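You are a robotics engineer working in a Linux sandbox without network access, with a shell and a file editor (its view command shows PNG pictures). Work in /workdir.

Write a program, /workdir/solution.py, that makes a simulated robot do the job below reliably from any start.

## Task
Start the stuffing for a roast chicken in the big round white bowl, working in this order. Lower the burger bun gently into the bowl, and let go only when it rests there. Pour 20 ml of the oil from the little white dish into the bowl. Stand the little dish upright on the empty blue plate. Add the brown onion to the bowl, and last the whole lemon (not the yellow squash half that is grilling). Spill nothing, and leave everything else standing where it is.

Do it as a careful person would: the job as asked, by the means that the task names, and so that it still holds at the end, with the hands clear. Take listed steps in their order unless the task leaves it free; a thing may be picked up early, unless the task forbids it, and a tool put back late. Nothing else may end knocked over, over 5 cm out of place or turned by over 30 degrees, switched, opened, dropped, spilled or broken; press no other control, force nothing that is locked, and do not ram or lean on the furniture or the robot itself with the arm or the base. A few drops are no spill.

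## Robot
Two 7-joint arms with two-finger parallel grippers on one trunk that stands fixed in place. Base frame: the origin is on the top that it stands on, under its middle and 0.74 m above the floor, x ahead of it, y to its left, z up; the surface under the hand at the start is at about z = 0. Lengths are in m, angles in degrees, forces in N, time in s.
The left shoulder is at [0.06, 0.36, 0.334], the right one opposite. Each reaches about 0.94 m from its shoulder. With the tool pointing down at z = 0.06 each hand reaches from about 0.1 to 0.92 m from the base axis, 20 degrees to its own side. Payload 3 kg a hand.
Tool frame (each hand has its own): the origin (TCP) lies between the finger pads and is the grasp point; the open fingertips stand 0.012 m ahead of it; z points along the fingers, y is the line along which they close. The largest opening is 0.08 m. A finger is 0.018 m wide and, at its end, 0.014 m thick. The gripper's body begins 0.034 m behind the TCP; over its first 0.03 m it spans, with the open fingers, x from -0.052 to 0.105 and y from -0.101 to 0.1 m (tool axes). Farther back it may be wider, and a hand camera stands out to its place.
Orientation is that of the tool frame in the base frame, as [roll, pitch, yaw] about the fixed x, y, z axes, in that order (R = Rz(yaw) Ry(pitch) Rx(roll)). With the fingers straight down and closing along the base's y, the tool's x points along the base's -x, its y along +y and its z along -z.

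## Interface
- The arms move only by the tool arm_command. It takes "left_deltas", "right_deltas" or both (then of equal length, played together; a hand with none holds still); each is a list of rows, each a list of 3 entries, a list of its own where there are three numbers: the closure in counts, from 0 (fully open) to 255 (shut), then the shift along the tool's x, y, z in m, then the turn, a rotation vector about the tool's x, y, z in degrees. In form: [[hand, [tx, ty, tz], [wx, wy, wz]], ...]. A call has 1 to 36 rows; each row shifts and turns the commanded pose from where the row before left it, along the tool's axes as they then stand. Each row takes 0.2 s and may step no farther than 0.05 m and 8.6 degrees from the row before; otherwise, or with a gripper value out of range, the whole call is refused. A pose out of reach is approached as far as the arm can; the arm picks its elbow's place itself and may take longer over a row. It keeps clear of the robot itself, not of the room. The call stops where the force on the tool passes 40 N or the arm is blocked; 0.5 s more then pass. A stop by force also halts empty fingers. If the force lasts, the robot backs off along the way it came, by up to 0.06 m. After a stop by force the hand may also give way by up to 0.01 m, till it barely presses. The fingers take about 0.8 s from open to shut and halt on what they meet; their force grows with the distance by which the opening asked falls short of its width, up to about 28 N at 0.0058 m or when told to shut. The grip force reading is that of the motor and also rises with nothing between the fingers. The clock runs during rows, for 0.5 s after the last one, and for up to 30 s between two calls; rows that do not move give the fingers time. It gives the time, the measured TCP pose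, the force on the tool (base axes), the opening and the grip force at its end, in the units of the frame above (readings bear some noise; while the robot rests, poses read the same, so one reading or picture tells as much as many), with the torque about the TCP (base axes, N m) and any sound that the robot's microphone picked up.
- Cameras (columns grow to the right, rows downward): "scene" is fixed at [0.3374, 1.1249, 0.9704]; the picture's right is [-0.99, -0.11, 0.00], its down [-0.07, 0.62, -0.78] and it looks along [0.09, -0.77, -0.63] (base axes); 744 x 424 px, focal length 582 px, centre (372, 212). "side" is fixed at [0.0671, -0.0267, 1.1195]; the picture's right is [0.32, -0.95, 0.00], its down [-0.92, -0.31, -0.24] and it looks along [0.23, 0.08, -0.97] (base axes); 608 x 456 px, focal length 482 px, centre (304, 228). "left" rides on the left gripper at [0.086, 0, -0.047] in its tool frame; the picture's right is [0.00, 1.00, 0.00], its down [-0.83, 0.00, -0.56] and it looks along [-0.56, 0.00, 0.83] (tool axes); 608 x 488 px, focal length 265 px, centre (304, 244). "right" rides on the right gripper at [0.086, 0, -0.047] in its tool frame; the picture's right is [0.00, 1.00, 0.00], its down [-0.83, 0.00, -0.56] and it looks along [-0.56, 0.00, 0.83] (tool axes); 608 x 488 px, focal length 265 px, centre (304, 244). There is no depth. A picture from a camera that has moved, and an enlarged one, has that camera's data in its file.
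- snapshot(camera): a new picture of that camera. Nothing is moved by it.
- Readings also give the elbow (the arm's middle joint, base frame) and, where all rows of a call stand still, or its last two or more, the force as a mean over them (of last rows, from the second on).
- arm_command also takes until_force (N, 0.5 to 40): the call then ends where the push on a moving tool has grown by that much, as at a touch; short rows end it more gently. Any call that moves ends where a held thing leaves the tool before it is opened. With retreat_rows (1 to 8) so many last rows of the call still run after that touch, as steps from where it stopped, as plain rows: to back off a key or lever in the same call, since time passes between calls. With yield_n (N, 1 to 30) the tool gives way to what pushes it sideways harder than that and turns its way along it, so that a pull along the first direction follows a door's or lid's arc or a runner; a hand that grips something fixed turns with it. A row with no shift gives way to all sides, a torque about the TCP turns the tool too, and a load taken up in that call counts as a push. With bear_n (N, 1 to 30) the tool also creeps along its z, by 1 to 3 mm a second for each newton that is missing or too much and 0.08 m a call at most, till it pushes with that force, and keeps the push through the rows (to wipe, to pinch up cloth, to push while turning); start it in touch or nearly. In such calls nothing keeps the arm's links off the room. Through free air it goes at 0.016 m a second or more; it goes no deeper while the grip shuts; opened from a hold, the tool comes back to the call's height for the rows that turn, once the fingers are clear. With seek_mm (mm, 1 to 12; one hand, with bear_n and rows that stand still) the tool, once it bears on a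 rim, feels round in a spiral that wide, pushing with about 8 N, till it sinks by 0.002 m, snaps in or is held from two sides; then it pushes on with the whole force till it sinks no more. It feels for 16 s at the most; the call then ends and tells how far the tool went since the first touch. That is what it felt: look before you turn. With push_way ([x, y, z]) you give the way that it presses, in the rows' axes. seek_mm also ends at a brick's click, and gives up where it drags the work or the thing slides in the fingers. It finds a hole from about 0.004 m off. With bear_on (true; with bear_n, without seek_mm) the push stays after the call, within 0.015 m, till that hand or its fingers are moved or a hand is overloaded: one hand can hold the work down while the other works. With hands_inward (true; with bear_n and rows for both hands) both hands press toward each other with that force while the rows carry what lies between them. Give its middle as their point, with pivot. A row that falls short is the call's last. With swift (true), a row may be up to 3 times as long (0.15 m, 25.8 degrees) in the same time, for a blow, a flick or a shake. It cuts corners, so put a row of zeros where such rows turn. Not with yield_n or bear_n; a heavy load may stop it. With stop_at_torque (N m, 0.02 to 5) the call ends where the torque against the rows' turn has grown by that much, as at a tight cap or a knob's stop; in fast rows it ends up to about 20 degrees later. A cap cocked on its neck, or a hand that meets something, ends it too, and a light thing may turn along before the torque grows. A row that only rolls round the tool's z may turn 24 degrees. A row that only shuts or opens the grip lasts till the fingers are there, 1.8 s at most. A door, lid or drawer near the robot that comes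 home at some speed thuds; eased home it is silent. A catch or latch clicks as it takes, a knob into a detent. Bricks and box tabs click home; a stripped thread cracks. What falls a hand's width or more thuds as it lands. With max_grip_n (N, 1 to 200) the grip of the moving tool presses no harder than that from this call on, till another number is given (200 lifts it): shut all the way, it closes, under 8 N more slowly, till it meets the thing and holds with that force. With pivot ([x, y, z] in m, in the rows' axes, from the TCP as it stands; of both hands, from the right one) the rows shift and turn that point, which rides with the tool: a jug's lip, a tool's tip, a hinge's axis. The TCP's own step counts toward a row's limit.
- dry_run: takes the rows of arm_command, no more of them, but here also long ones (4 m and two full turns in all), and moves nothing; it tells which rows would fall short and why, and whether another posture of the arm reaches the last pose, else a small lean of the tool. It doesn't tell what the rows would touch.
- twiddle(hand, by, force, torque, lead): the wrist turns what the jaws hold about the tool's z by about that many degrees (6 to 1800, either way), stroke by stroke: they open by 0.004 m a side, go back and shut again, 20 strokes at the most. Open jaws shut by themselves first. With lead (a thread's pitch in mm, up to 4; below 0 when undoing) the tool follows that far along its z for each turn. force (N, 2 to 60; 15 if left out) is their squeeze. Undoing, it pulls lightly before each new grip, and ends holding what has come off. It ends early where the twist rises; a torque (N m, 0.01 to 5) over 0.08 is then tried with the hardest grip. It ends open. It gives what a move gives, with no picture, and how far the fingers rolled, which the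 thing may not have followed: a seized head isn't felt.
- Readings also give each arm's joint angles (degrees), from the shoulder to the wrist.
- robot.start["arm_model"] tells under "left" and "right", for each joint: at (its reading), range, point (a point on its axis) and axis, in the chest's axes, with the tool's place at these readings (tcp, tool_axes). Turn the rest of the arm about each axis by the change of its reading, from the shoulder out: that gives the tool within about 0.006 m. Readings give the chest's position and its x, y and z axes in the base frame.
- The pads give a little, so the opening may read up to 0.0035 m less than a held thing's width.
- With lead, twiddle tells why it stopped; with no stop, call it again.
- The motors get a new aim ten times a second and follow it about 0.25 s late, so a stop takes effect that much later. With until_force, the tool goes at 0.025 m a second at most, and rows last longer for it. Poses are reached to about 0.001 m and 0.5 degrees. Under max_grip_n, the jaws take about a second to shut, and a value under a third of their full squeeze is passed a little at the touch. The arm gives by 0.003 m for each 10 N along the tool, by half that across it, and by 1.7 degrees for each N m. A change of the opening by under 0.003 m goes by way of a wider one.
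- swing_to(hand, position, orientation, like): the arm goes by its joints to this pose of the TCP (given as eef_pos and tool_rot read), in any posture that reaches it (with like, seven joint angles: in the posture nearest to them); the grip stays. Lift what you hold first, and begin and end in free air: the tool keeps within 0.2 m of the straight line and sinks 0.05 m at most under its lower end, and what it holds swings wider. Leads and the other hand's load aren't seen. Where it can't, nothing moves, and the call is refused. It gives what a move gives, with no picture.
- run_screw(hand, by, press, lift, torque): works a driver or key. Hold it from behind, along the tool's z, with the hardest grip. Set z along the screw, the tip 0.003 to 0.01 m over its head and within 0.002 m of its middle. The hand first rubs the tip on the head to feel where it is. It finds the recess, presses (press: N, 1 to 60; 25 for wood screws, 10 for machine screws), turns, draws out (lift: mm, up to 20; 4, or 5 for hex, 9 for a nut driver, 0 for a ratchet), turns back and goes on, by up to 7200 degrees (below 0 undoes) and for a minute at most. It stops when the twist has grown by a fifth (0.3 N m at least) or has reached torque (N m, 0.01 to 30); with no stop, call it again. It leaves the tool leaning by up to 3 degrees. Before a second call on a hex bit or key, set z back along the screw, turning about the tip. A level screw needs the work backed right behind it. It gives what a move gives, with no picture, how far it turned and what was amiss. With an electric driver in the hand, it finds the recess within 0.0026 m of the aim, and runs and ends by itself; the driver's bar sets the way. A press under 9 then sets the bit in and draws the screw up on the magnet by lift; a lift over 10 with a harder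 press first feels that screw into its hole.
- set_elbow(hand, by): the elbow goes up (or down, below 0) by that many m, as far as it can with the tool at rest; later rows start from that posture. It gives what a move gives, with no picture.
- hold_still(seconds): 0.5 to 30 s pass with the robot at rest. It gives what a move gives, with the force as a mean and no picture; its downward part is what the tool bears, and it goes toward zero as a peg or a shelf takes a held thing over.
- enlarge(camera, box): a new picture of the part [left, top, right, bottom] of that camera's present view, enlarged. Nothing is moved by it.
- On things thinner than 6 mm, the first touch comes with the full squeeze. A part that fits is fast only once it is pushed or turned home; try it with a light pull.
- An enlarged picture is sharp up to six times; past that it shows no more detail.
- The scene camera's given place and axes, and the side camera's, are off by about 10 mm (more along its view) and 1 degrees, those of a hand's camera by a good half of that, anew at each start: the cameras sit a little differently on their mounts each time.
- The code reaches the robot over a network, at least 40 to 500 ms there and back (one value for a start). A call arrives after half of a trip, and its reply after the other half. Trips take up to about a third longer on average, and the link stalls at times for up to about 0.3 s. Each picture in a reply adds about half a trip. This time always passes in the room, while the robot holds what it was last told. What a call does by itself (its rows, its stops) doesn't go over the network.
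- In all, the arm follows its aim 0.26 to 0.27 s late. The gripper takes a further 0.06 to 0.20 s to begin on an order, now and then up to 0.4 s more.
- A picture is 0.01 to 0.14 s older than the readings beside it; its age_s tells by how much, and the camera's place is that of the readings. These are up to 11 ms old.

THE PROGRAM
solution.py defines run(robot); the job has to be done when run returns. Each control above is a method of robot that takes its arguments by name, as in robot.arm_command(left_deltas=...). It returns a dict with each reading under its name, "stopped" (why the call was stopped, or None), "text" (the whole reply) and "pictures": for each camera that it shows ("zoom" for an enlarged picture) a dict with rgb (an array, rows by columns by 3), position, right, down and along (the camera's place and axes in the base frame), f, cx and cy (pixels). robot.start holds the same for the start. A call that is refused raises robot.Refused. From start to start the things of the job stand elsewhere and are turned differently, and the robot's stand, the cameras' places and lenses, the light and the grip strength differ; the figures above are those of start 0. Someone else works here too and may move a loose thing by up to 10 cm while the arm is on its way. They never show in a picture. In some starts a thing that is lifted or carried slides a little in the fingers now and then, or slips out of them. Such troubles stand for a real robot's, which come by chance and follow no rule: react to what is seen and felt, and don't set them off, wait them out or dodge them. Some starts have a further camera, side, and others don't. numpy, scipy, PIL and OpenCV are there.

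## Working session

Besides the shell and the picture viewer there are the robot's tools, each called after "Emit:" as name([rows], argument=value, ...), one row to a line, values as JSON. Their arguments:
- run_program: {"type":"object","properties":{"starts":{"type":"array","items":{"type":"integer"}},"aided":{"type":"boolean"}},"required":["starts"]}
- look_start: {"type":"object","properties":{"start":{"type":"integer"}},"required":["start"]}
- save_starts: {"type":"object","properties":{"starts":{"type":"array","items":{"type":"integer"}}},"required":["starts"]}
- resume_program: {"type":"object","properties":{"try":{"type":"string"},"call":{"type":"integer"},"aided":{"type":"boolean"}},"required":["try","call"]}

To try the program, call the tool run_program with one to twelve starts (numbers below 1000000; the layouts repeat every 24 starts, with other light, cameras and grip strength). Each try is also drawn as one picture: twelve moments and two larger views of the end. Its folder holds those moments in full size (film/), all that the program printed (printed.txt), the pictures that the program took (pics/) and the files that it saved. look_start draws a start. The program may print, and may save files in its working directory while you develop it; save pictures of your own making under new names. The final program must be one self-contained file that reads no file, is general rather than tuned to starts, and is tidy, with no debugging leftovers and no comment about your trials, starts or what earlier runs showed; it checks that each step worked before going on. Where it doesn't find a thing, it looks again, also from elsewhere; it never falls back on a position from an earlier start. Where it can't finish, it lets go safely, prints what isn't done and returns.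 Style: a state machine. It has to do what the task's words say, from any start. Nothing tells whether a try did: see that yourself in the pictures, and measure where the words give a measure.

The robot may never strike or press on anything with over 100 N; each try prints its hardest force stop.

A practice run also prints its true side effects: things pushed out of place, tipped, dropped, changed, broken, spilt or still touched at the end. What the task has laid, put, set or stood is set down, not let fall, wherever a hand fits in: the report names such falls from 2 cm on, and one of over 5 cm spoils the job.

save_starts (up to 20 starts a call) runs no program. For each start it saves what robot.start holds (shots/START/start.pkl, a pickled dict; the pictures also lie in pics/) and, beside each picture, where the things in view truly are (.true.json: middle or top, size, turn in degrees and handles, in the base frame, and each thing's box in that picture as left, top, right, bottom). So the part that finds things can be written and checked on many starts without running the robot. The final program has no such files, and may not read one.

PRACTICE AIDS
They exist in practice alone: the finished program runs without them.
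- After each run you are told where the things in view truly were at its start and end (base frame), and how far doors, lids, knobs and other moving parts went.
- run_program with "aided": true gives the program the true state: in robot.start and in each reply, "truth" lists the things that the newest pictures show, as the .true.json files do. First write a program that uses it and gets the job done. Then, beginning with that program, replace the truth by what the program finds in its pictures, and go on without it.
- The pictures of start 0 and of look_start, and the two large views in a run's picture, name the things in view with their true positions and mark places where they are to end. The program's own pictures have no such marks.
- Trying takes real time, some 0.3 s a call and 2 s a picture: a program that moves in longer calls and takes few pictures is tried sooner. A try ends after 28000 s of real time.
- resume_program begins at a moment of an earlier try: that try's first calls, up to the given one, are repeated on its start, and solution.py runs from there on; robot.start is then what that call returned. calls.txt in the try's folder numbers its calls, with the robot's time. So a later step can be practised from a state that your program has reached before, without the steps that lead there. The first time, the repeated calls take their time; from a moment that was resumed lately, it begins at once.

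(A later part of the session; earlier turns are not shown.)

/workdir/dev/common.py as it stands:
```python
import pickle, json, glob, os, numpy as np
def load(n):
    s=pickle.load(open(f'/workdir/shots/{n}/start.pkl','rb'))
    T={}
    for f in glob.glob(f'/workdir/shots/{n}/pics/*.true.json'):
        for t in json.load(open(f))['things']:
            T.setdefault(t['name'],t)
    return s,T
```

View /workdir/dev/sheet_scene0.png

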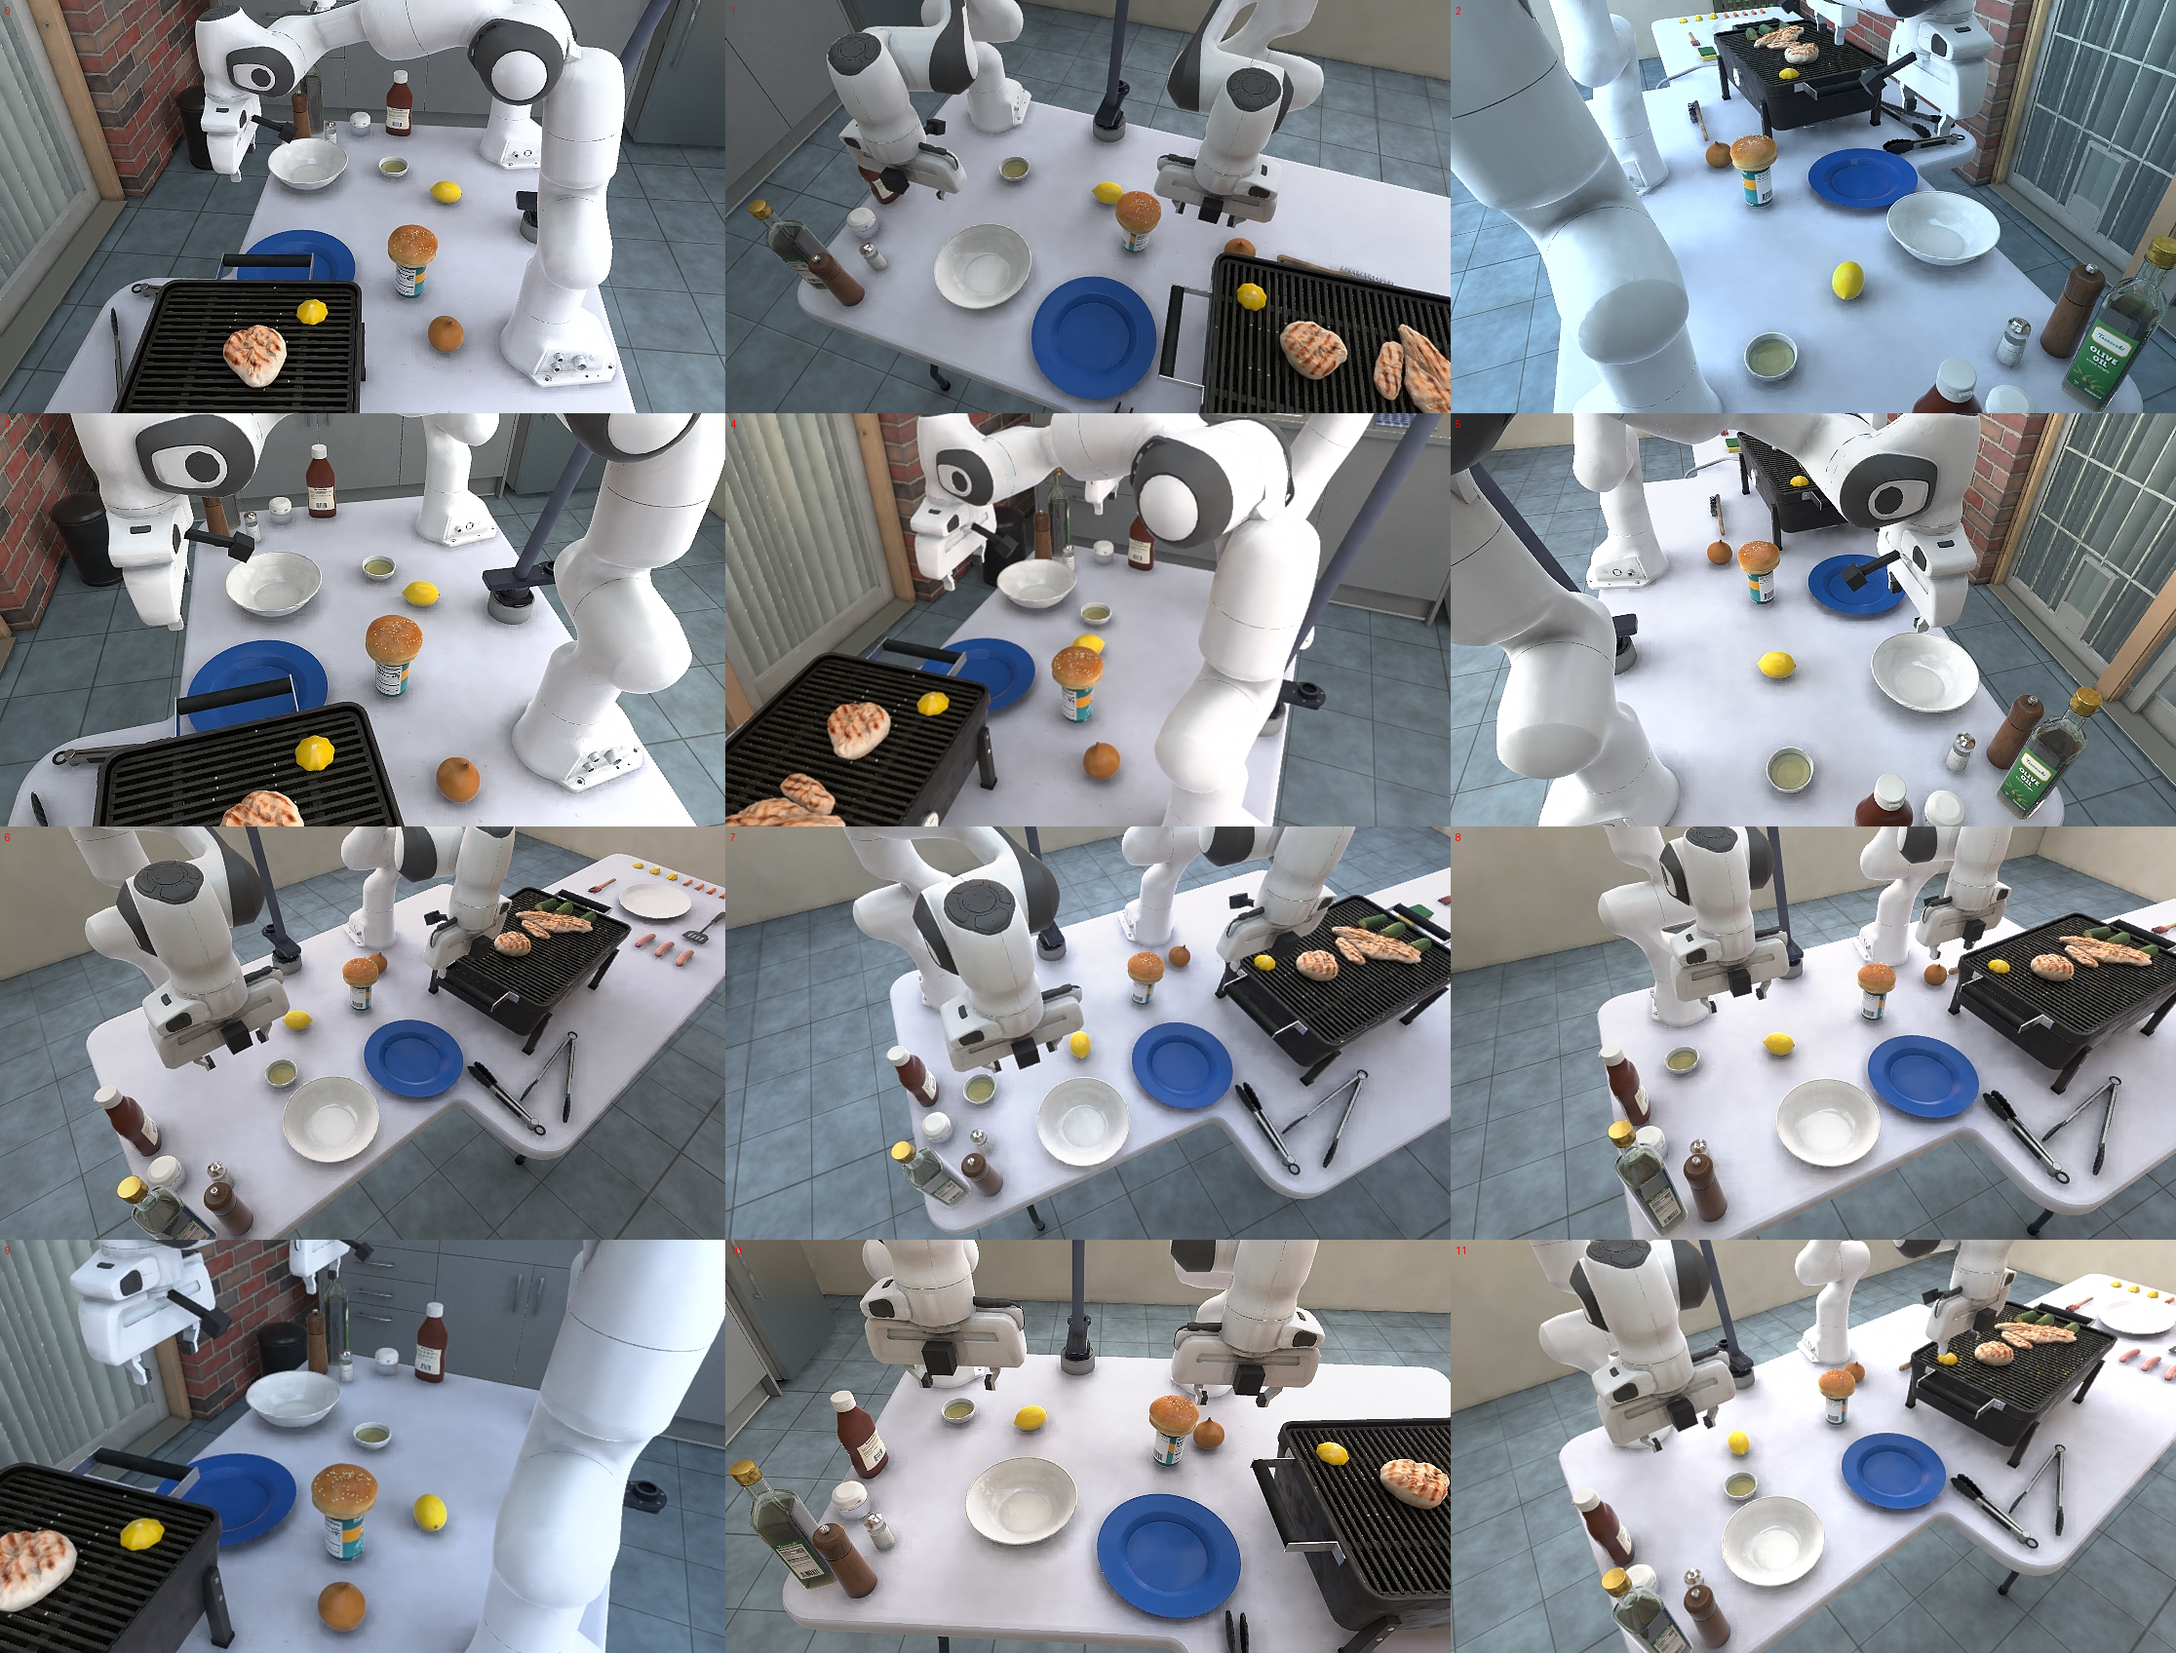

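View /workdir/dev/sheet_side0.png

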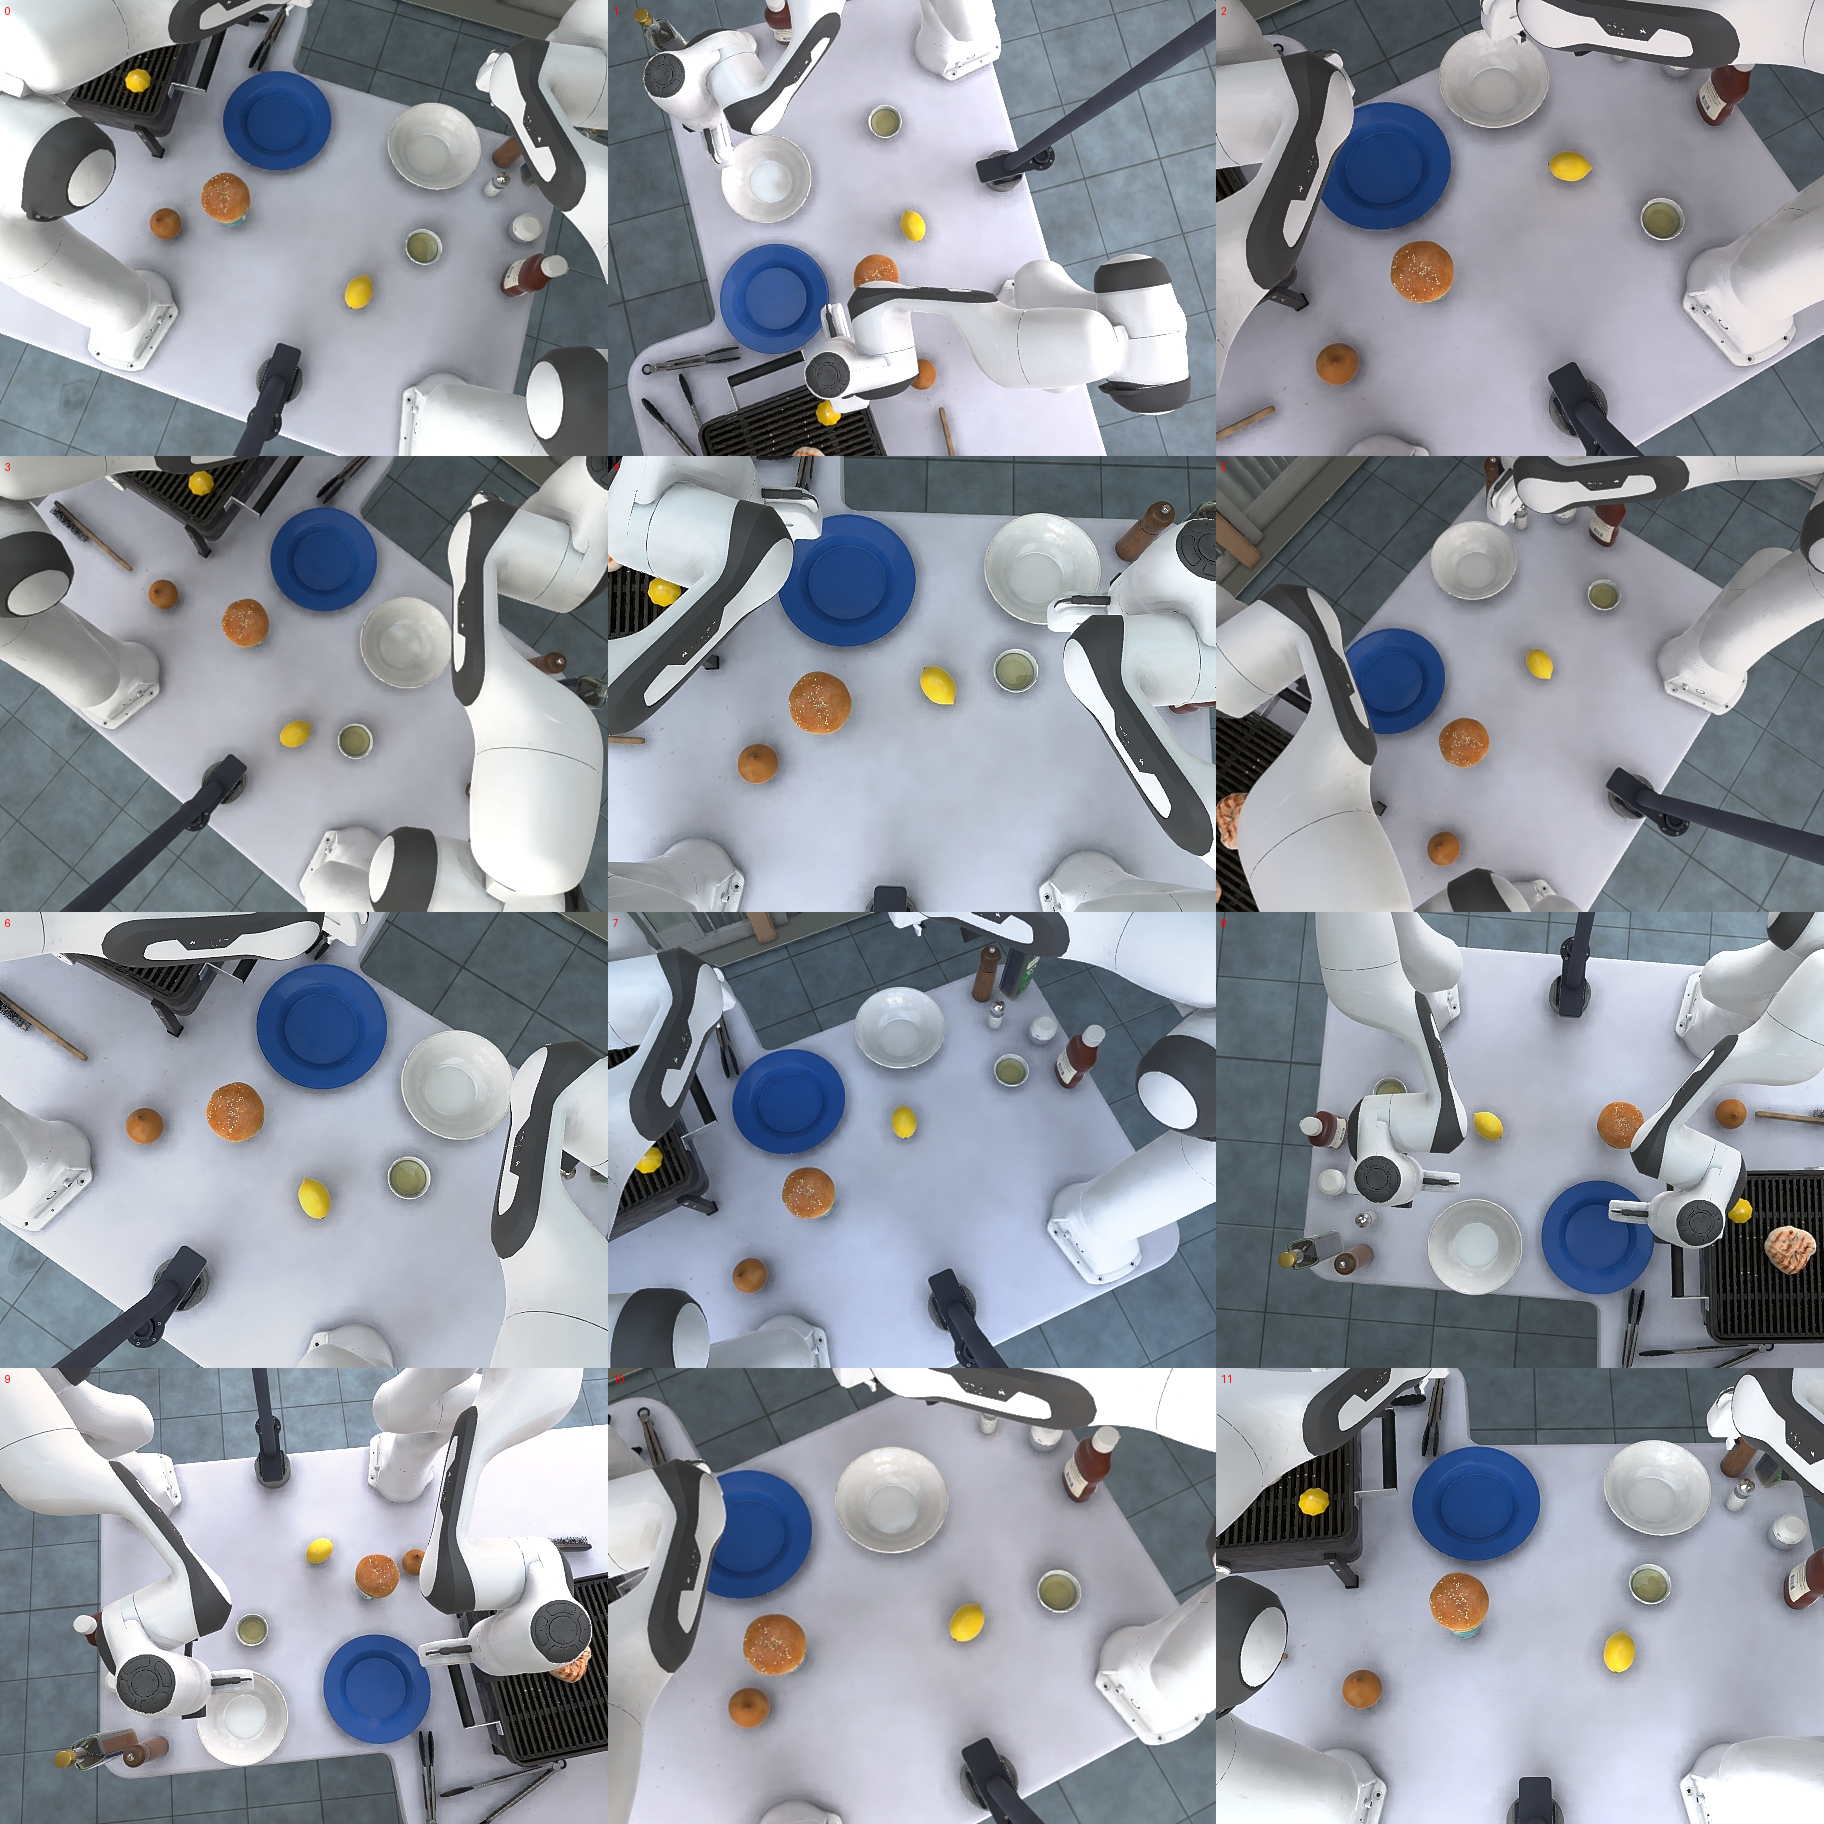

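```bash
cd /workdir; cat > dev/base.py <<'EOF'
import numpy as np, pickle
from scipy.spatial.transform import Rotation as Rot
def pose(r,h):
    return np.array(r[h+'_eef_pos']), Rot.from_euler('xyz',r[h+'_tool_rot'],degrees=True).as_matrix()
def rows_to(p,R,p1,R1,grip,step=0.045,ang=8.0):
    w=Rot.from_matrix(R.T@R1).as_rotvec()
    n=int(max(1,np.ceil(np.linalg.norm(p1-p)/step),np.ceil(np.degrees(np.linalg.norm(w))/ang)))
    out=[]
    for i in range(n):
        Ri=R@Rot.from_rotvec(w*i/n).as_matrix()
        out.append([grip,(Ri.T@(p1-p)/n).tolist(),np.degrees(w/n).tolist()])
    return out
def frame(z,x):
    z=np.array(z,float); z/=np.linalg.norm(z); x=np.array(x,float); x-=z*(x@z); x/=np.linalg.norm(x)
    return np.stack([x,np.cross(z,x),z],1)
class B:
    def __init__(s,robot): s.robot=robot; s.r=robot.start; s.g={'left':0,'right':0}
    def go(s,h,p1,R1=None,grip=None,step=0.045,ang=8.0,**kw):
        p,R=pose(s.r,h)
        if R1 is None: R1=R
        if grip is not None: s.g[h]=grip
        rows=rows_to(p,R,np.array(p1,float),R1,s.g[h],step,ang)
        for i in range(0,len(rows),36):
            s.r=s.robot.arm_command(**{h+'_deltas':rows[i:i+36]},**kw)
            if s.r['stopped']: print('STOP',s.r['stopped']); break
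        q,Q=pose(s.r,h)
        print(h,'t',s.r['t'],'at',q,'err',np.round(q-p1,4),round(np.degrees(Rot.from_matrix(Q.T@R1).magnitude()),2),'F',s.r[h+'_wrist_force'],'gap',s.r[h+'_finger_gap'],'J',s.r[h+'_joint angles'])
        return s.r
    def truth(s,name):
        for t in s.r['truth']['things'] if isinstance(s.r['truth'],dict) else s.r['truth']:
            if t['name']==name: return t
EOF
cat dev/base.py > solution.py; cat >> solution.py <<'EOF'
def run(robot):
    b=B(robot)
    print(type(robot.start['truth']), str(robot.start['truth'])[:1500])
    bun=np.array(b.truth('burger bun')['centre']); dish=np.array(b.truth('white oil dish')['centre']); bowl=np.array(b.truth('white vegetable bowl')['centre'])
    print([t for t in robot.start['truth'] if 'oil' in t['name']] if isinstance(robot.start['truth'],list) else '')
    r=robot.enlarge(camera='scene',box=[380,215,470,315]); print(r['text'], r.keys())
    r=robot.enlarge(camera='scene',box=[370,145,435,195])
    r=robot.enlarge(camera='scene',box=[265,130,365,205])
    r=b.go('right',dish+[0.0,0,0.2]); print(r['text'], r.keys(), r['pictures'].keys() if 'pictures' in r else None)
    robot.snapshot(camera='right')
    r=b.go('right',dish+[0.02,0,0.06])
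    robot.snapshot(camera='right')
    for s in (1,1,1,5,5,5,30,30,30):
        r=robot.hold_still(seconds=s); print(s,r['right_wrist_force'],r['right_wrist_torque'],r['left_wrist_force'],r['left_wrist_torque'])
    print(r['text'])
    r=b.go('right',dish+[0.0,0,0.3])
EOF
```

```text
(no output)
```

Emit:
run_program(starts=[0], aided=true)

```text
start 0: the program ran to its end; ended at 120 s after 17 calls; force stops 0; side effects: none; picture: runs/003_start0/film.png
truly, at the start (base frame, m): burger bun middle [0.32, 0.228, 0.138]; white vegetable bowl middle [0.619, -0.172, 0.033], turned 170.0 degrees; white oil dish middle [0.383, -0.218, 0.015], turned -55.0 degrees; blue meat plate middle [0.58, 0.21, 0.013], turned -90.0 degrees; onion middle [0.243, 0.367, 0.039], turned 179.0 degrees; lemon middle [0.235, -0.107, 0.029]; lid middle [0.65, -0.43, 0.282], turned -70.0 degrees; olive oil bottle middle [0.65, -0.43, 0.144], turned -70.0 degrees; pepper mill middle [0.67, -0.35, 0.09], turned -90.0 degrees; barbecue sauce bottle flip lid middle [0.38, -0.44, 0.2], turned to -0.0 degrees (shut 0.0, open 150.0); yellow squash half middle [0.487, 0.48, 0.209], turned -90.0 degrees; salt shaker middle [0.58, -0.34, 0.044], turned -90.0 degrees; dial middle [0.5, -0.43, 0.048], turned to 0.0 degrees (shut 0.0, open 355.0); thick chicken breast middle [0.558, 0.585, 0.216]; short tongs middle [0.818, 0.304, 0.019], turned 175.0 degrees; barbecue sauce bottle middle [0.38, -0.44, 0.098], turned -10.0 degrees
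truly, at the end (base frame, m): burger bun middle [0.32, 0.228, 0.138]; white vegetable bowl middle [0.619, -0.172, 0.033], turned 170.0 degrees; white oil dish middle [0.383, -0.218, 0.015], turned -55.0 degrees; blue meat plate middle [0.58, 0.21, 0.013], turned -90.0 degrees; onion middle [0.243, 0.367, 0.039], turned 179.0 degrees; lemon middle [0.235, -0.107, 0.029]; barbecue sauce bottle flip lid middle [0.38, -0.44, 0.2], turned to -0.0 degrees (shut 0.0, open 150.0); yellow squash half middle [0.487, 0.48, 0.209], turned -90.0 degrees; barbecue sauce bottle middle [0.38, -0.44, 0.098], turned -10.0 degrees; lid middle [0.65, -0.43, 0.282], turned -70.0 degrees; salt shaker middle [0.58, -0.34, 0.044], turned -90.0 degrees; dial middle [0.5, -0.43, 0.048], turned to 0.0 degrees (shut 0.0, open 355.0); thick chicken breast middle [0.558, 0.585, 0.216]; short tongs middle [0.818, 0.304, 0.019], turned 175.0 degrees; kitchen timer middle [0.5, -0.43, 0.017], turned -90.0 degrees; olive oil bottle middle [0.65, -0.43, 0.144], turned -70.0 degrees
truly, parts that move: barbecue sauce bottle flip lid turns from 0 (shut) to 150 (open) degrees: -0 at the start, -0 to -0 on the way, -0 at the end; dial turns from 0 (shut) to 355 (open) degrees: 0 at the start, 0 to 0 on the way, 0 at the end
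les: [13.4, -24.0, 11.3, 162.2, 6.8, 41.4, 18.8]
right_elbow: [0.0007, -0.3582, 0.6544]
right joints allow a turn about the tool's z of: [140.0, -280.0]
chest position: [0.0001, 0.0001, 0.3341]
chest axes: [[1.0, -0.0001, 0.0], [0.0001, 1.0, 0.0], [0.0, 0.0, 1.0]] dict_keys(['stopped', 'text', 't', 'left_eef_pos', 'left_tool_rot', 'left_wrist_force', 'left_wrist_torque', 'left_finger_gap', 'left_gripper_force', 'left_joint angles', 'left_elbow', 'right_eef_pos', 'right_tool_rot', 'right_wrist_force', 'right_wrist_torque', 'right_finger_gap', 'right_gripper_force', 'right_joint angles', 'right_elbow', "right joints allow a turn about the tool's z of", 'chest position', 'chest axes', 'truth', 'pictures']) dict_keys([])
right t 4.1 at [ 0.4013 -0.2185  0.0736] err [-0.0017 -0.0005 -0.0014] 0.33 F [1.3, 0.0, -0.8] gap 0.0801 J [9.9, 6.9, 11.1, 160.8, -6.1, 12.6, 26.9]
1 [-0.7, 1.0, 0.0] [0.0, 0.0, -0.03] [-0.2, -0.6, 0.4] [0.0, -0.01, 0.02]
1 [-0.7, -0.1, -0.5] [0.02, -0.03, -0.02] [0.3, -0.2, -0.5] [0.0, -0.05, 0.02]
1 [-0.1, -0.3, 0.5] [0.0, 0.01, 0.03] [-1.0, 0.1, -0.3] [0.02, 0.01, -0.02]
5 [-0.7, 0.3, 0.2] [0.01, -0.01, 0.03] [-0.7, 0.1, -0.1] [-0.02, 0.01, 0.0]
5 [-0.4, -0.4, -1.0] [-0.01, -0.02, 0.03] [-0.3, -0.2, 0.8] [0.01, 0.0, 0.0]
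5 [0.5, 0.1, 0.8] [0.01, 0.02, -0.01] [-1.4, -0.1, 0.9] [0.01, 0.02, 0.01]
30 [-1.1, -0.3, -0.4] [-0.03, 0.03, -0.04] [-0.1, -1.3, 0.7] [0.0, -0.02, 0.02]
30 [-0.6, -0.1, -0.4] [-0.01, -0.01, 0.01] [-0.7, -0.8, -0.8] [-0.03, -0.01, 0.0]
30 [0.2, 0.0, 0.1] [0.01, 0.0, 0.04] [0.3, 0.0, 1.3] [-0.01, 0.0, 0.01]
t: 118.0
left_eef_pos: [0.6506, 0.2473, 0.3469]
left_tool_rot: [180.0, 0.0, -180.0]
left_wrist_force: [0.3, 0.0, 1.3]
left_mean force: [-0.01, 0.01, 0.05]
left_wrist_torque: [-0.01, 0.0, 0.01]
left_finger_gap: 0.08
left_gripper_force: 0.0
left_joint angles: [6.5, 8.6, 4.6, 105.4, -0.7, 66.1, 11.3]
left_elbow: [0.1887, 0.3383, 0.6335]
right_eef_pos: [0.4012, -0.2186, 0.0738]
right_tool_rot: [-180.0, 0.0, 180.0]
right_wrist_force: [0.2, 0.0, 0.1]
right_mean force: [-0.02, 0.06, 0.02]
right_wrist_torque: [0.01, 0.0, 0.04]
right_finger_gap: 0.0801
right_gripper_force: 0.1
right_joint angles: [9.9, 6.8, 11.1, 160.9, -6.1, 12.4, 26.9]
right_elbow: [0.1744, -0.325, 0.6369]
chest position: [0.0001, 0.0001, 0.3341]
chest axes: [[1.0, 0.0, 0.0], [0.0, 1.0, 0.0], [0.0, 0.0, 1.0]]
right t 119.8 at [ 0.3839 -0.218   0.316 ] err [0.0009 0.     0.001 ] 0.32 F [-0.3, 0.8, -0.3] gap 0.0801 J [11.9, -34.8, 11.2, 153.8, 7.3, 60.5, 17.6]
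```

```bash
cd /workdir; ls -R runs/003_start0 | head -60; head -c 2500 runs/003_start0/printed.txt; cat runs/003_start0/calls.txt
```

```text
runs/003_start0:
calls.txt
film
film.png
pics
printed.txt
solution.py

runs/003_start0/film:
00_0s.png
01_6s.png
02_6s.png
03_15s.png
04_21s.png
05_26s.png
06_26s.png
07_57s.png
08_87s.png
09_118s.png
10_118s.png
11_120s.png

runs/003_start0/pics:
000_left.json
000_left.png
000_right.json
000_right.png
000_scene.json
000_scene.png
000_side.json
000_side.png
001_zoom.json
001_zoom.png
002_zoom.json
002_zoom.png
003_zoom.json
003_zoom.png
005_right.json
005_right.png
007_right.json
007_right.png
<class 'list'> [{'name': 'burger bun', 'centre': [0.32, 0.228, 0.138], 'corners': [[0.371, 0.243, 0.146], [0.299, 0.276, 0.143], [0.269, 0.213, 0.144], [0.324, 0.176, 0.143]], 'top_z': 0.168}, {'name': 'white vegetable bowl', 'centre': [0.619, -0.172, 0.033], 'size': [0.22, 0.214, 0.066], 'yaw': 170.0, 'tilt': 0, 'foot_top_z': [0.0, 0.066]}, {'name': 'white oil dish', 'centre': [0.383, -0.218, 0.015], 'size': [0.085, 0.083, 0.03], 'yaw': -55.0, 'tilt': 0, 'foot_top_z': [0.0, 0.03]}, {'name': 'blue meat plate', 'centre': [0.58, 0.21, 0.013], 'size': [0.27, 0.266, 0.025], 'yaw': -90.0, 'tilt': 0, 'foot_top_z': [0.0, 0.025]}, {'name': 'onion', 'centre': [0.243, 0.367, 0.039], 'size': [0.073, 0.073, 0.077], 'yaw': 179.0, 'tilt': 0, 'foot_top_z': [0.0, 0.077]}, {'name': 'lemon', 'centre': [0.235, -0.107, 0.029], 'corners': [[0.28, -0.113, 0.026], [0.235, -0.078, 0.031], [0.195, -0.1, 0.031], [0.236, -0.136, 0.032]], 'top_z': 0.057}, {'name': 'lid', 'centre': [0.65, -0.43, 0.282], 'size': [0.033, 0.033, 0.02], 'yaw': -70.0, 'tilt': 0, 'foot_top_z': [0.272, 0.292]}, {'name': 'olive oil bottle', 'centre': [0.65, -0.43, 0.144], 'size': [0.062, 0.062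, 0.288], 'yaw': -70.0, 'tilt': 0, 'foot_top_z': [0.0, 0.288]}, {'name': 'pepper mill', 'centre': [0.67, -0.35, 0.09], 'size': [0.056, 0.056, 0.18], 'yaw': -90.0, 'tilt': 0, 'foot_top_z': [0.0, 0.18]}, {'name': 'barbecue sauce bottle flip lid', 'centre': [0.38, -0.44, 0.2], 'handles': [[0.376, -0.462, 0.197]], 'moves': 'turns', 'axis': [-0.98, 0.17, 0.0],
[{'name': 'white oil dish', 'centre': [0.383, -0.218, 0.015], 'size': [0.085, 0.083, 0.03], 'yaw': -55.0, 'tilt': 0, 'foot_top_z': [0.0, 0.03]}, {'name': 'olive oil bottle', 'centre': [0.65, -0.43, 0.144], 'size': [0.062, 0.062, 0.288], 'yaw': -70.0, 'tilt': 0, 'foot_top_z': [0.0, 0.288]}]
4.24 times; it has an f, cx and cy of its own dict_keys(['stopped', 'text', '4.24 times; it has an f, cx and cy of its own', 'truth', 'pictures'])
right t 2.5 at [ 0.3836 -0.2185  0.2158] err [ 0.0006 -0.0005  0.0008] 0.22 F [-0.9, 0.1, 1.3] gap 0.0801 J [13.4, -24.0, 11.3, 162.2, 6.8, 41.4, 18.8]
t: 2.5
left_eef_pos: [0.6506, 0.2472, 0.3469]
left_tool_rot: [180.0, 0.0, -180.0]
left_wrist_force: [-0.6, -0.2, -0.2]
left_wrist_torque: [0.05, 0.0, 0.03]
left_finger_gap: 0.08
left_gripper_force: 0.1
left_joint angles: [6.5, 8.6, 4.6, 105.3, -0.7, 66.1, 11.3]
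left_elbow: [0.1887, 0.3383, 0.6335]
right_eef_pos: [0.3836, -0.2185, 0.2158]
right_tool_rot: [180.0, 0.2, 179.9]
right_wrist_force:1 0.2 s enlarge
2 0.4 s enlarge
3 0.6 s enlarge
4 2.5 s arm_command
5 2.6 s snapshot
6 4.1 s arm_command
7 4.3 s snapshot
8 6.0 s hold_still
9 7.6 s hold_still
10 9.2 s hold_still
11 14.8 s hold_still
12 20.5 s hold_still
13 26.1 s hold_still
14 56.7 s hold_still
15 87.3 s hold_still
16 118.0 s hold_still
17 119.8 s arm_command
```

View /workdir/runs/003_start0/pics/001_zoom.png

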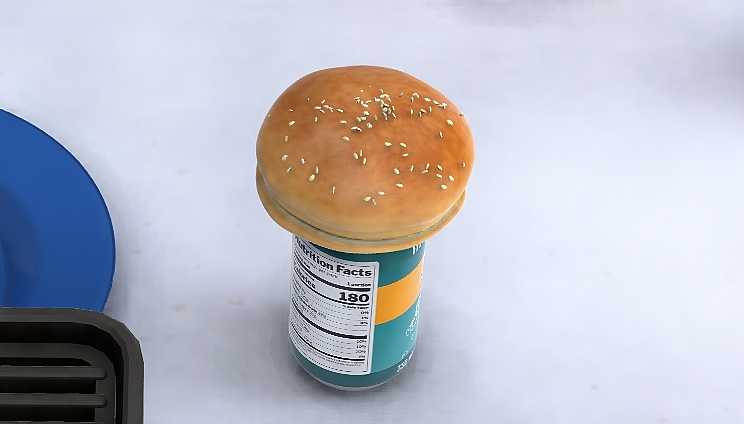

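View /workdir/runs/003_start0/pics/002_zoom.png

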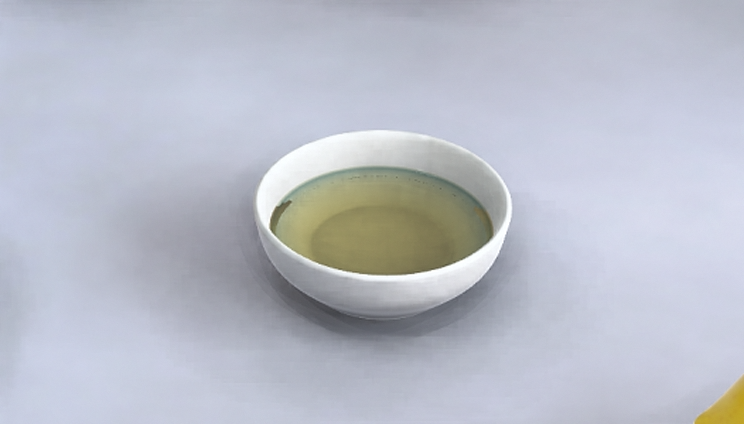

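View /workdir/runs/003_start0/pics/007_right.png

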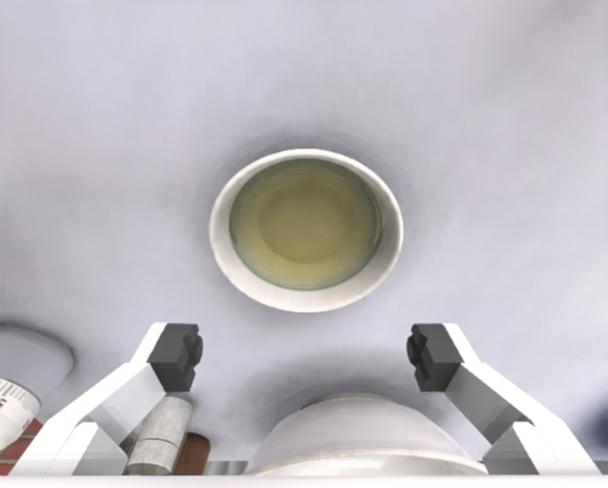

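View /workdir/runs/003_start0/film.png

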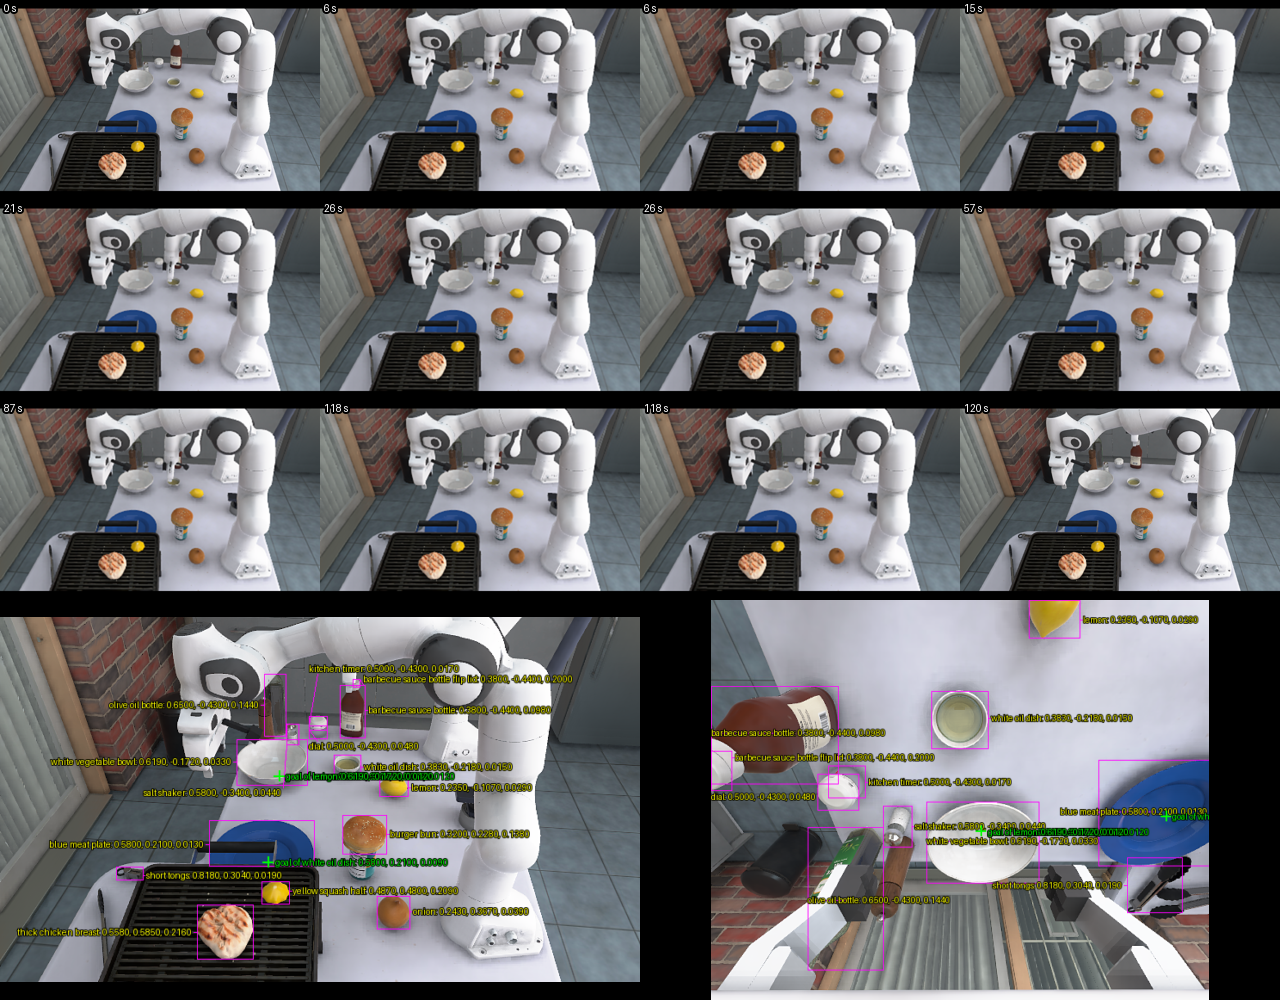

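```bash
cd /workdir; grep -n "mean force" runs/003_start0/printed.txt | head; cat > dev/kin.py <<'EOF'
import numpy as np
from scipy.spatial.transform import Rotation as Rot
def rotm(a,t):
    K=np.array([[0,-a[2],a[1]],[a[2],0,-a[0]],[-a[1],a[0],0]])
    return np.eye(3)+np.sin(t)*K+(1-np.cos(t))*K@K
class Kin:
    def __init__(s,start,h):
        m=start['arm_model'][h]; c=np.array(start['chest position'])
        s.at=np.radians(m['at']); s.lo,s.hi=np.radians(m['range']).T
        s.pt=np.array(m['point'])+c; s.ax=np.array(m['axis']); s.ax/=np.linalg.norm(s.ax,axis=1)[:,None]
        s.tcp=np.array(m['tcp'])+c; s.R=np.array(m['tool_axes']).T
    def fk(s,q):
        R=np.eye(3); t=np.zeros(3); P=[];A=[]
        for i in range(7):
            P.append(R@s.pt[i]+t); A.append(R@s.ax[i])
            Q=rotm(s.ax[i],q[i]-s.at[i]); t=t+R@(s.pt[i]-Q@s.pt[i]); R=R@Q
        return R@s.tcp+t,R@s.R,np.array(P),np.array(A)
    def ik(s,p,R,q,it=100,w=0.1):
        q=q.copy()
        for k in range(it):
            x,X,P,A=s.fk(q)
            e=np.r_[p-x,0.3*Rot.from_matrix(R@X.T).as_rotvec()]
            J=np.r_[np.cross(A,x-P).T,0.3*A.T]
            Ji=J.T@np.linalg.inv(J@J.T+1e-4*np.eye(6))
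            u=(q-(s.lo+s.hi)/2)/((s.hi-s.lo)/2)
            dq=Ji@e+(np.eye(7)-Ji@J)@(-w*u**5)*(k<it-15)
            dq*=min(1,0.3/np.abs(dq).max())
            q=np.clip(q+dq,s.lo,s.hi)
        return q,np.linalg.norm(e)
    def margin(s,q): return np.degrees(np.minimum(q-s.lo,s.hi-q).min())
EOF
cd dev; cat > t1.py <<'EOF'
from common import *; from kin import *; from base import frame
s,T=load(0)
for h in ('right','left'):
  K=Kin(s,h)
  for bun in ([0.32,0.228,0.138],[0.37,0.028,0.138]):
    print(h,bun)
    for az in range(-180,180,30):
        line=''
        for sg in (1,-1):
            a=np.radians(az); al=np.radians(10)
            z=np.array([np.cos(a)*np.cos(al),np.sin(a)*np.cos(al),-np.sin(al)])
            R=frame(z,sg*np.array([-np.sin(a),np.cos(a),0]))
            p=np.array(bun)-0.04*z
            q,e=K.ik(p,R,K.at,it=150)
            P=K.fk(q)[2]
            line+=f' | {sg} e {e:.3f} m {K.margin(q):5.1f} q {np.degrees(q).round().astype(int)} wz {P[4,2]:.2f} ez {P[3,2]:.2f}' if e<0.003 else ' | --'
        print(az,line)
EOF
python3 t1.py
```

```text
39:left_mean force: [-0.01, 0.01, 0.05]
48:right_mean force: [-0.02, 0.06, 0.02]
right [0.32, 0.228, 0.138]
-180  | 1 e 0.001 m  10.1 q [ 36  89  45  26  20 119 -27] wz 0.22 ez 0.28 | --
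-150  | -- | --
-120  | -- | --
-90  | -- | --
-60  | -- | --
-30  | -- | -1 e 0.000 m  40.0 q [ 75  59  19  74 -77 112  49] wz 0.25 ez 0.43
0  | -- | -1 e 0.000 m  56.5 q [  62   43   28  109 -100   94   56] wz 0.25 ez 0.52
30  | 1 e 0.000 m   1.1 q [137  77 -51 119  79 -32 104] wz 0.10 ez 0.36 | -1 e 0.000 m  34.6 q [  54   30   27  129 -129   74   63] wz 0.26 ez 0.57
60  | -- | --
90  | 1 e 0.000 m  26.8 q [ 21  30  35 131 137  51 -87] wz 0.27 ez 0.57 | --
120  | 1 e 0.000 m  56.3 q [ 23  37  27 118  91  60 -62] wz 0.26 ez 0.54 | -1 e 0.000 m   1.4 q [ 19  38  31 118  90  58 118] wz 0.26 ez 0.54
150  | 1 e 0.000 m  48.5 q [ 28  50  21  92  59  82 -47] wz 0.24 ez 0.48 | --
right [0.37, 0.028, 0.138]
-180  | 1 e 0.000 m  44.4 q [ 21  55  17  80  29 115 -56] wz 0.25 ez 0.45 | -1 e 0.000 m  17.3 q [ 64  66 -47  75  64 139 102] wz 0.27 ez 0.41
-150  | 1 e 0.000 m  26.7 q [ 35  72  16  45  11 140 -65] wz 0.26 ez 0.35 | -1 e 0.000 m  22.2 q [ 56  77 -33  40  41 149  97] wz 0.27 ez 0.34
-120  | -- | --
-90  | -- | -1 e 0.000 m  38.5 q [ 70  61  -6  66 -27 127  63] wz 0.26 ez 0.42
-60  | -- | -1 e 0.000 m  53.2 q [ 62  46  15  95 -54 114  66] wz 0.26 ez 0.50
-30  | -- | -1 e 0.000 m  50.8 q [ 47  36  34 122 -80 105  68] wz 0.26 ez 0.55
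0  | -- | -1 e 0.000 m  28.9 q [  29   27   48  145 -109   94   69] wz 0.26 ez 0.59
30  | 1 e 0.000 m   0.8 q [ -41   87   61  163  163   91 -168] wz 0.20 ez 0.31 | --
60  | 1 e 0.000 m   1.6 q [ 13  10  30 162 162  70 -92] wz 0.27 ez 0.63 | --
90  | 1 e 0.000 m  22.7 q [ 19  15   9 151 115  72 -78] wz 0.27 ez 0.62 | -1 e 0.000 m  13.2 q [ -51   86   51  145  -87  -17 -121] wz 0.11 ez 0.31
120  | 1 e 0.000 m  41.4 q [ 15  25   9 133  78  80 -67] wz 0.26 ez 0.58 | -1 e 0.000 m   6.8 q [ 27  25  -4 132  81  85 112] wz 0.26 ez 0.58
150  | 1 e 0.000 m  60.0 q [ 15  39  13 109  51  94 -59] wz 0.26 ez 0.53 | -1 e 0.000 m   9.4 q [ 61  48 -42 106  74 120 110] wz 0.26 ez 0.50
left [0.32, 0.228, 0.138]
-180  | 1 e 0.000 m  44.4 q [ 59  46 -47 115  28 120  75] wz 0.26 ez 0.51 | -1 e 0.000 m  56.1 q [  1  33  13 118  11 108 -78] wz 0.27 ez 0.56
-150  | 1 e 0.000 m  36.5 q [ 52  42 -52 126  44 119  83] wz 0.27 ez 0.53 | -1 e 0.000 m  44.6 q [ -4  26   4 129  29 100 -77] wz 0.27 ez 0.58
-120  | 1 e 0.000 m  25.3 q [ 34  26 -44 144  56 104  94] wz 0.27 ez 0.59 | -1 e 0.000 m  28.9 q [ -4  18  -8 145  48  93 -79] wz 0.27 ez 0.61
-90  | 1 e 0.000 m  11.1 q [  4   9 -24 163  69  87  97] wz 0.27 ez 0.63 | -1 e 0.000 m  11.1 q [  1   9 -22 163  69  86 -83] wz 0.27 ez 0.63
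-60  | 1 e 0.000 m   7.4 q [-102   70   27  164 -127  -26 -108] wz 0.10 ez 0.37 | --
-30  | 1 e 0.000 m   0.5 q [-150   85  -15  173 -142   -2 -144] wz 0.13 ez 0.28 | --
0  | -- | --
30  | 1 e 0.000 m   7.6 q [ 23  11  51 166 -76  90  85] wz 0.27 ez 0.63 | --
60  | 1 e 0.000 m  25.8 q [ 44  18  23 148 -54  95  81] wz 0.27 ez 0.61 | --
90  | 1 e 0.000 m  41.6 q [ 56  25   1 132 -34  99  77] wz 0.27 ez 0.59 | --
120  | 1 e 0.000 m  45.2 q [ 62  33 -19 120 -13 106  74] wz 0.26 ez 0.56 | -1 e 0.000 m  55.7 q [ 16  35  27 118 -25 113 -88] wz 0.27 ez 0.55
150  | 1 e 0.000 m  47.0 q [ 63  41 -35 114   9 113  72] wz 0.26 ez 0.53 | -1 e 0.000 m  60.4 q [  9  36  20 114  -7 113 -82] wz 0.27 ez 0.54
left [0.37, 0.028, 0.138]
-180  | 1 e 0.000 m  26.8 q [ 65  64 -50  83  56 139  92] wz 0.27 ez 0.43 | -1 e 0.000 m  48.6 q [ 13  50  20  89  24 113 -59] wz 0.26 ez 0.48
-150  | 1 e 0.000 m  15.8 q [ 62  49 -47 110  70 123 103] wz 0.27 ez 0.50 | -1 e 0.000 m  60.6 q [  5  37  17 113  44  94 -61] wz 0.26 ez 0.54
-120  | 1 e 0.000 m   9.7 q [ 31  24 -15 135  77  91 109] wz 0.26 ez 0.59 | -1 e 0.000 m  38.0 q [  4  24  12 136  71  81 -69] wz 0.26 ez 0.59
-90  | 1 e 0.000 m  18.6 q [ -4  14  23 155 105  71 100] wz 0.27 ez 0.62 | -1 e 0.000 m  18.8 q [  9  13  10 155 106  74 -79] wz 0.27 ez 0.62
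-60  | -- | -1 e 0.000 m   6.0 q [ 12   6  22 168 154  73 -89] wz 0.27 ez 0.64
-30  | 1 e 0.000 m   6.3 q [  20    8   39  168 -150   77   82] wz 0.27 ez 0.64 | -1 e 0.000 m   5.0 q [ -54   82   57  169  158   84 -167] wz 0.20 ez 0.33
0  | 1 e 0.000 m  20.3 q [  30   19   44  154 -108   89   74] wz 0.26 ez 0.61 | -1 e 0.000 m   4.1 q [144  76 -49 135 124 -29  79] wz 0.10 ez 0.36
30  | 1 e 0.000 m  41.9 q [ 48  29  30 132 -78  98  71] wz 0.26 ez 0.58 | --
60  | 1 e 0.000 m  50.7 q [ 62  38  11 109 -52 107  68] wz 0.26 ez 0.53 | --
90  | 1 e 0.000 m  48.7 q [ 70  50  -8  85 -27 118  65] wz 0.26 ez 0.47 | --
120  | 1 e 0.000 m  35.4 q [ 70  64 -27  65   2 133  67] wz 0.26 ez 0.41 | -1 e 0.000 m  37.3 q [ 42  62  17  64 -18 136 -90] wz 0.27 ez 0.41
150  | 1 e 0.000 m  30.7 q [ 65  68 -41  64  32 142  80] wz 0.27 ez 0.39 | -1 e 0.000 m  38.0 q [ 27  61  20  67   5 131 -69] wz 0.26 ez 0.42
```

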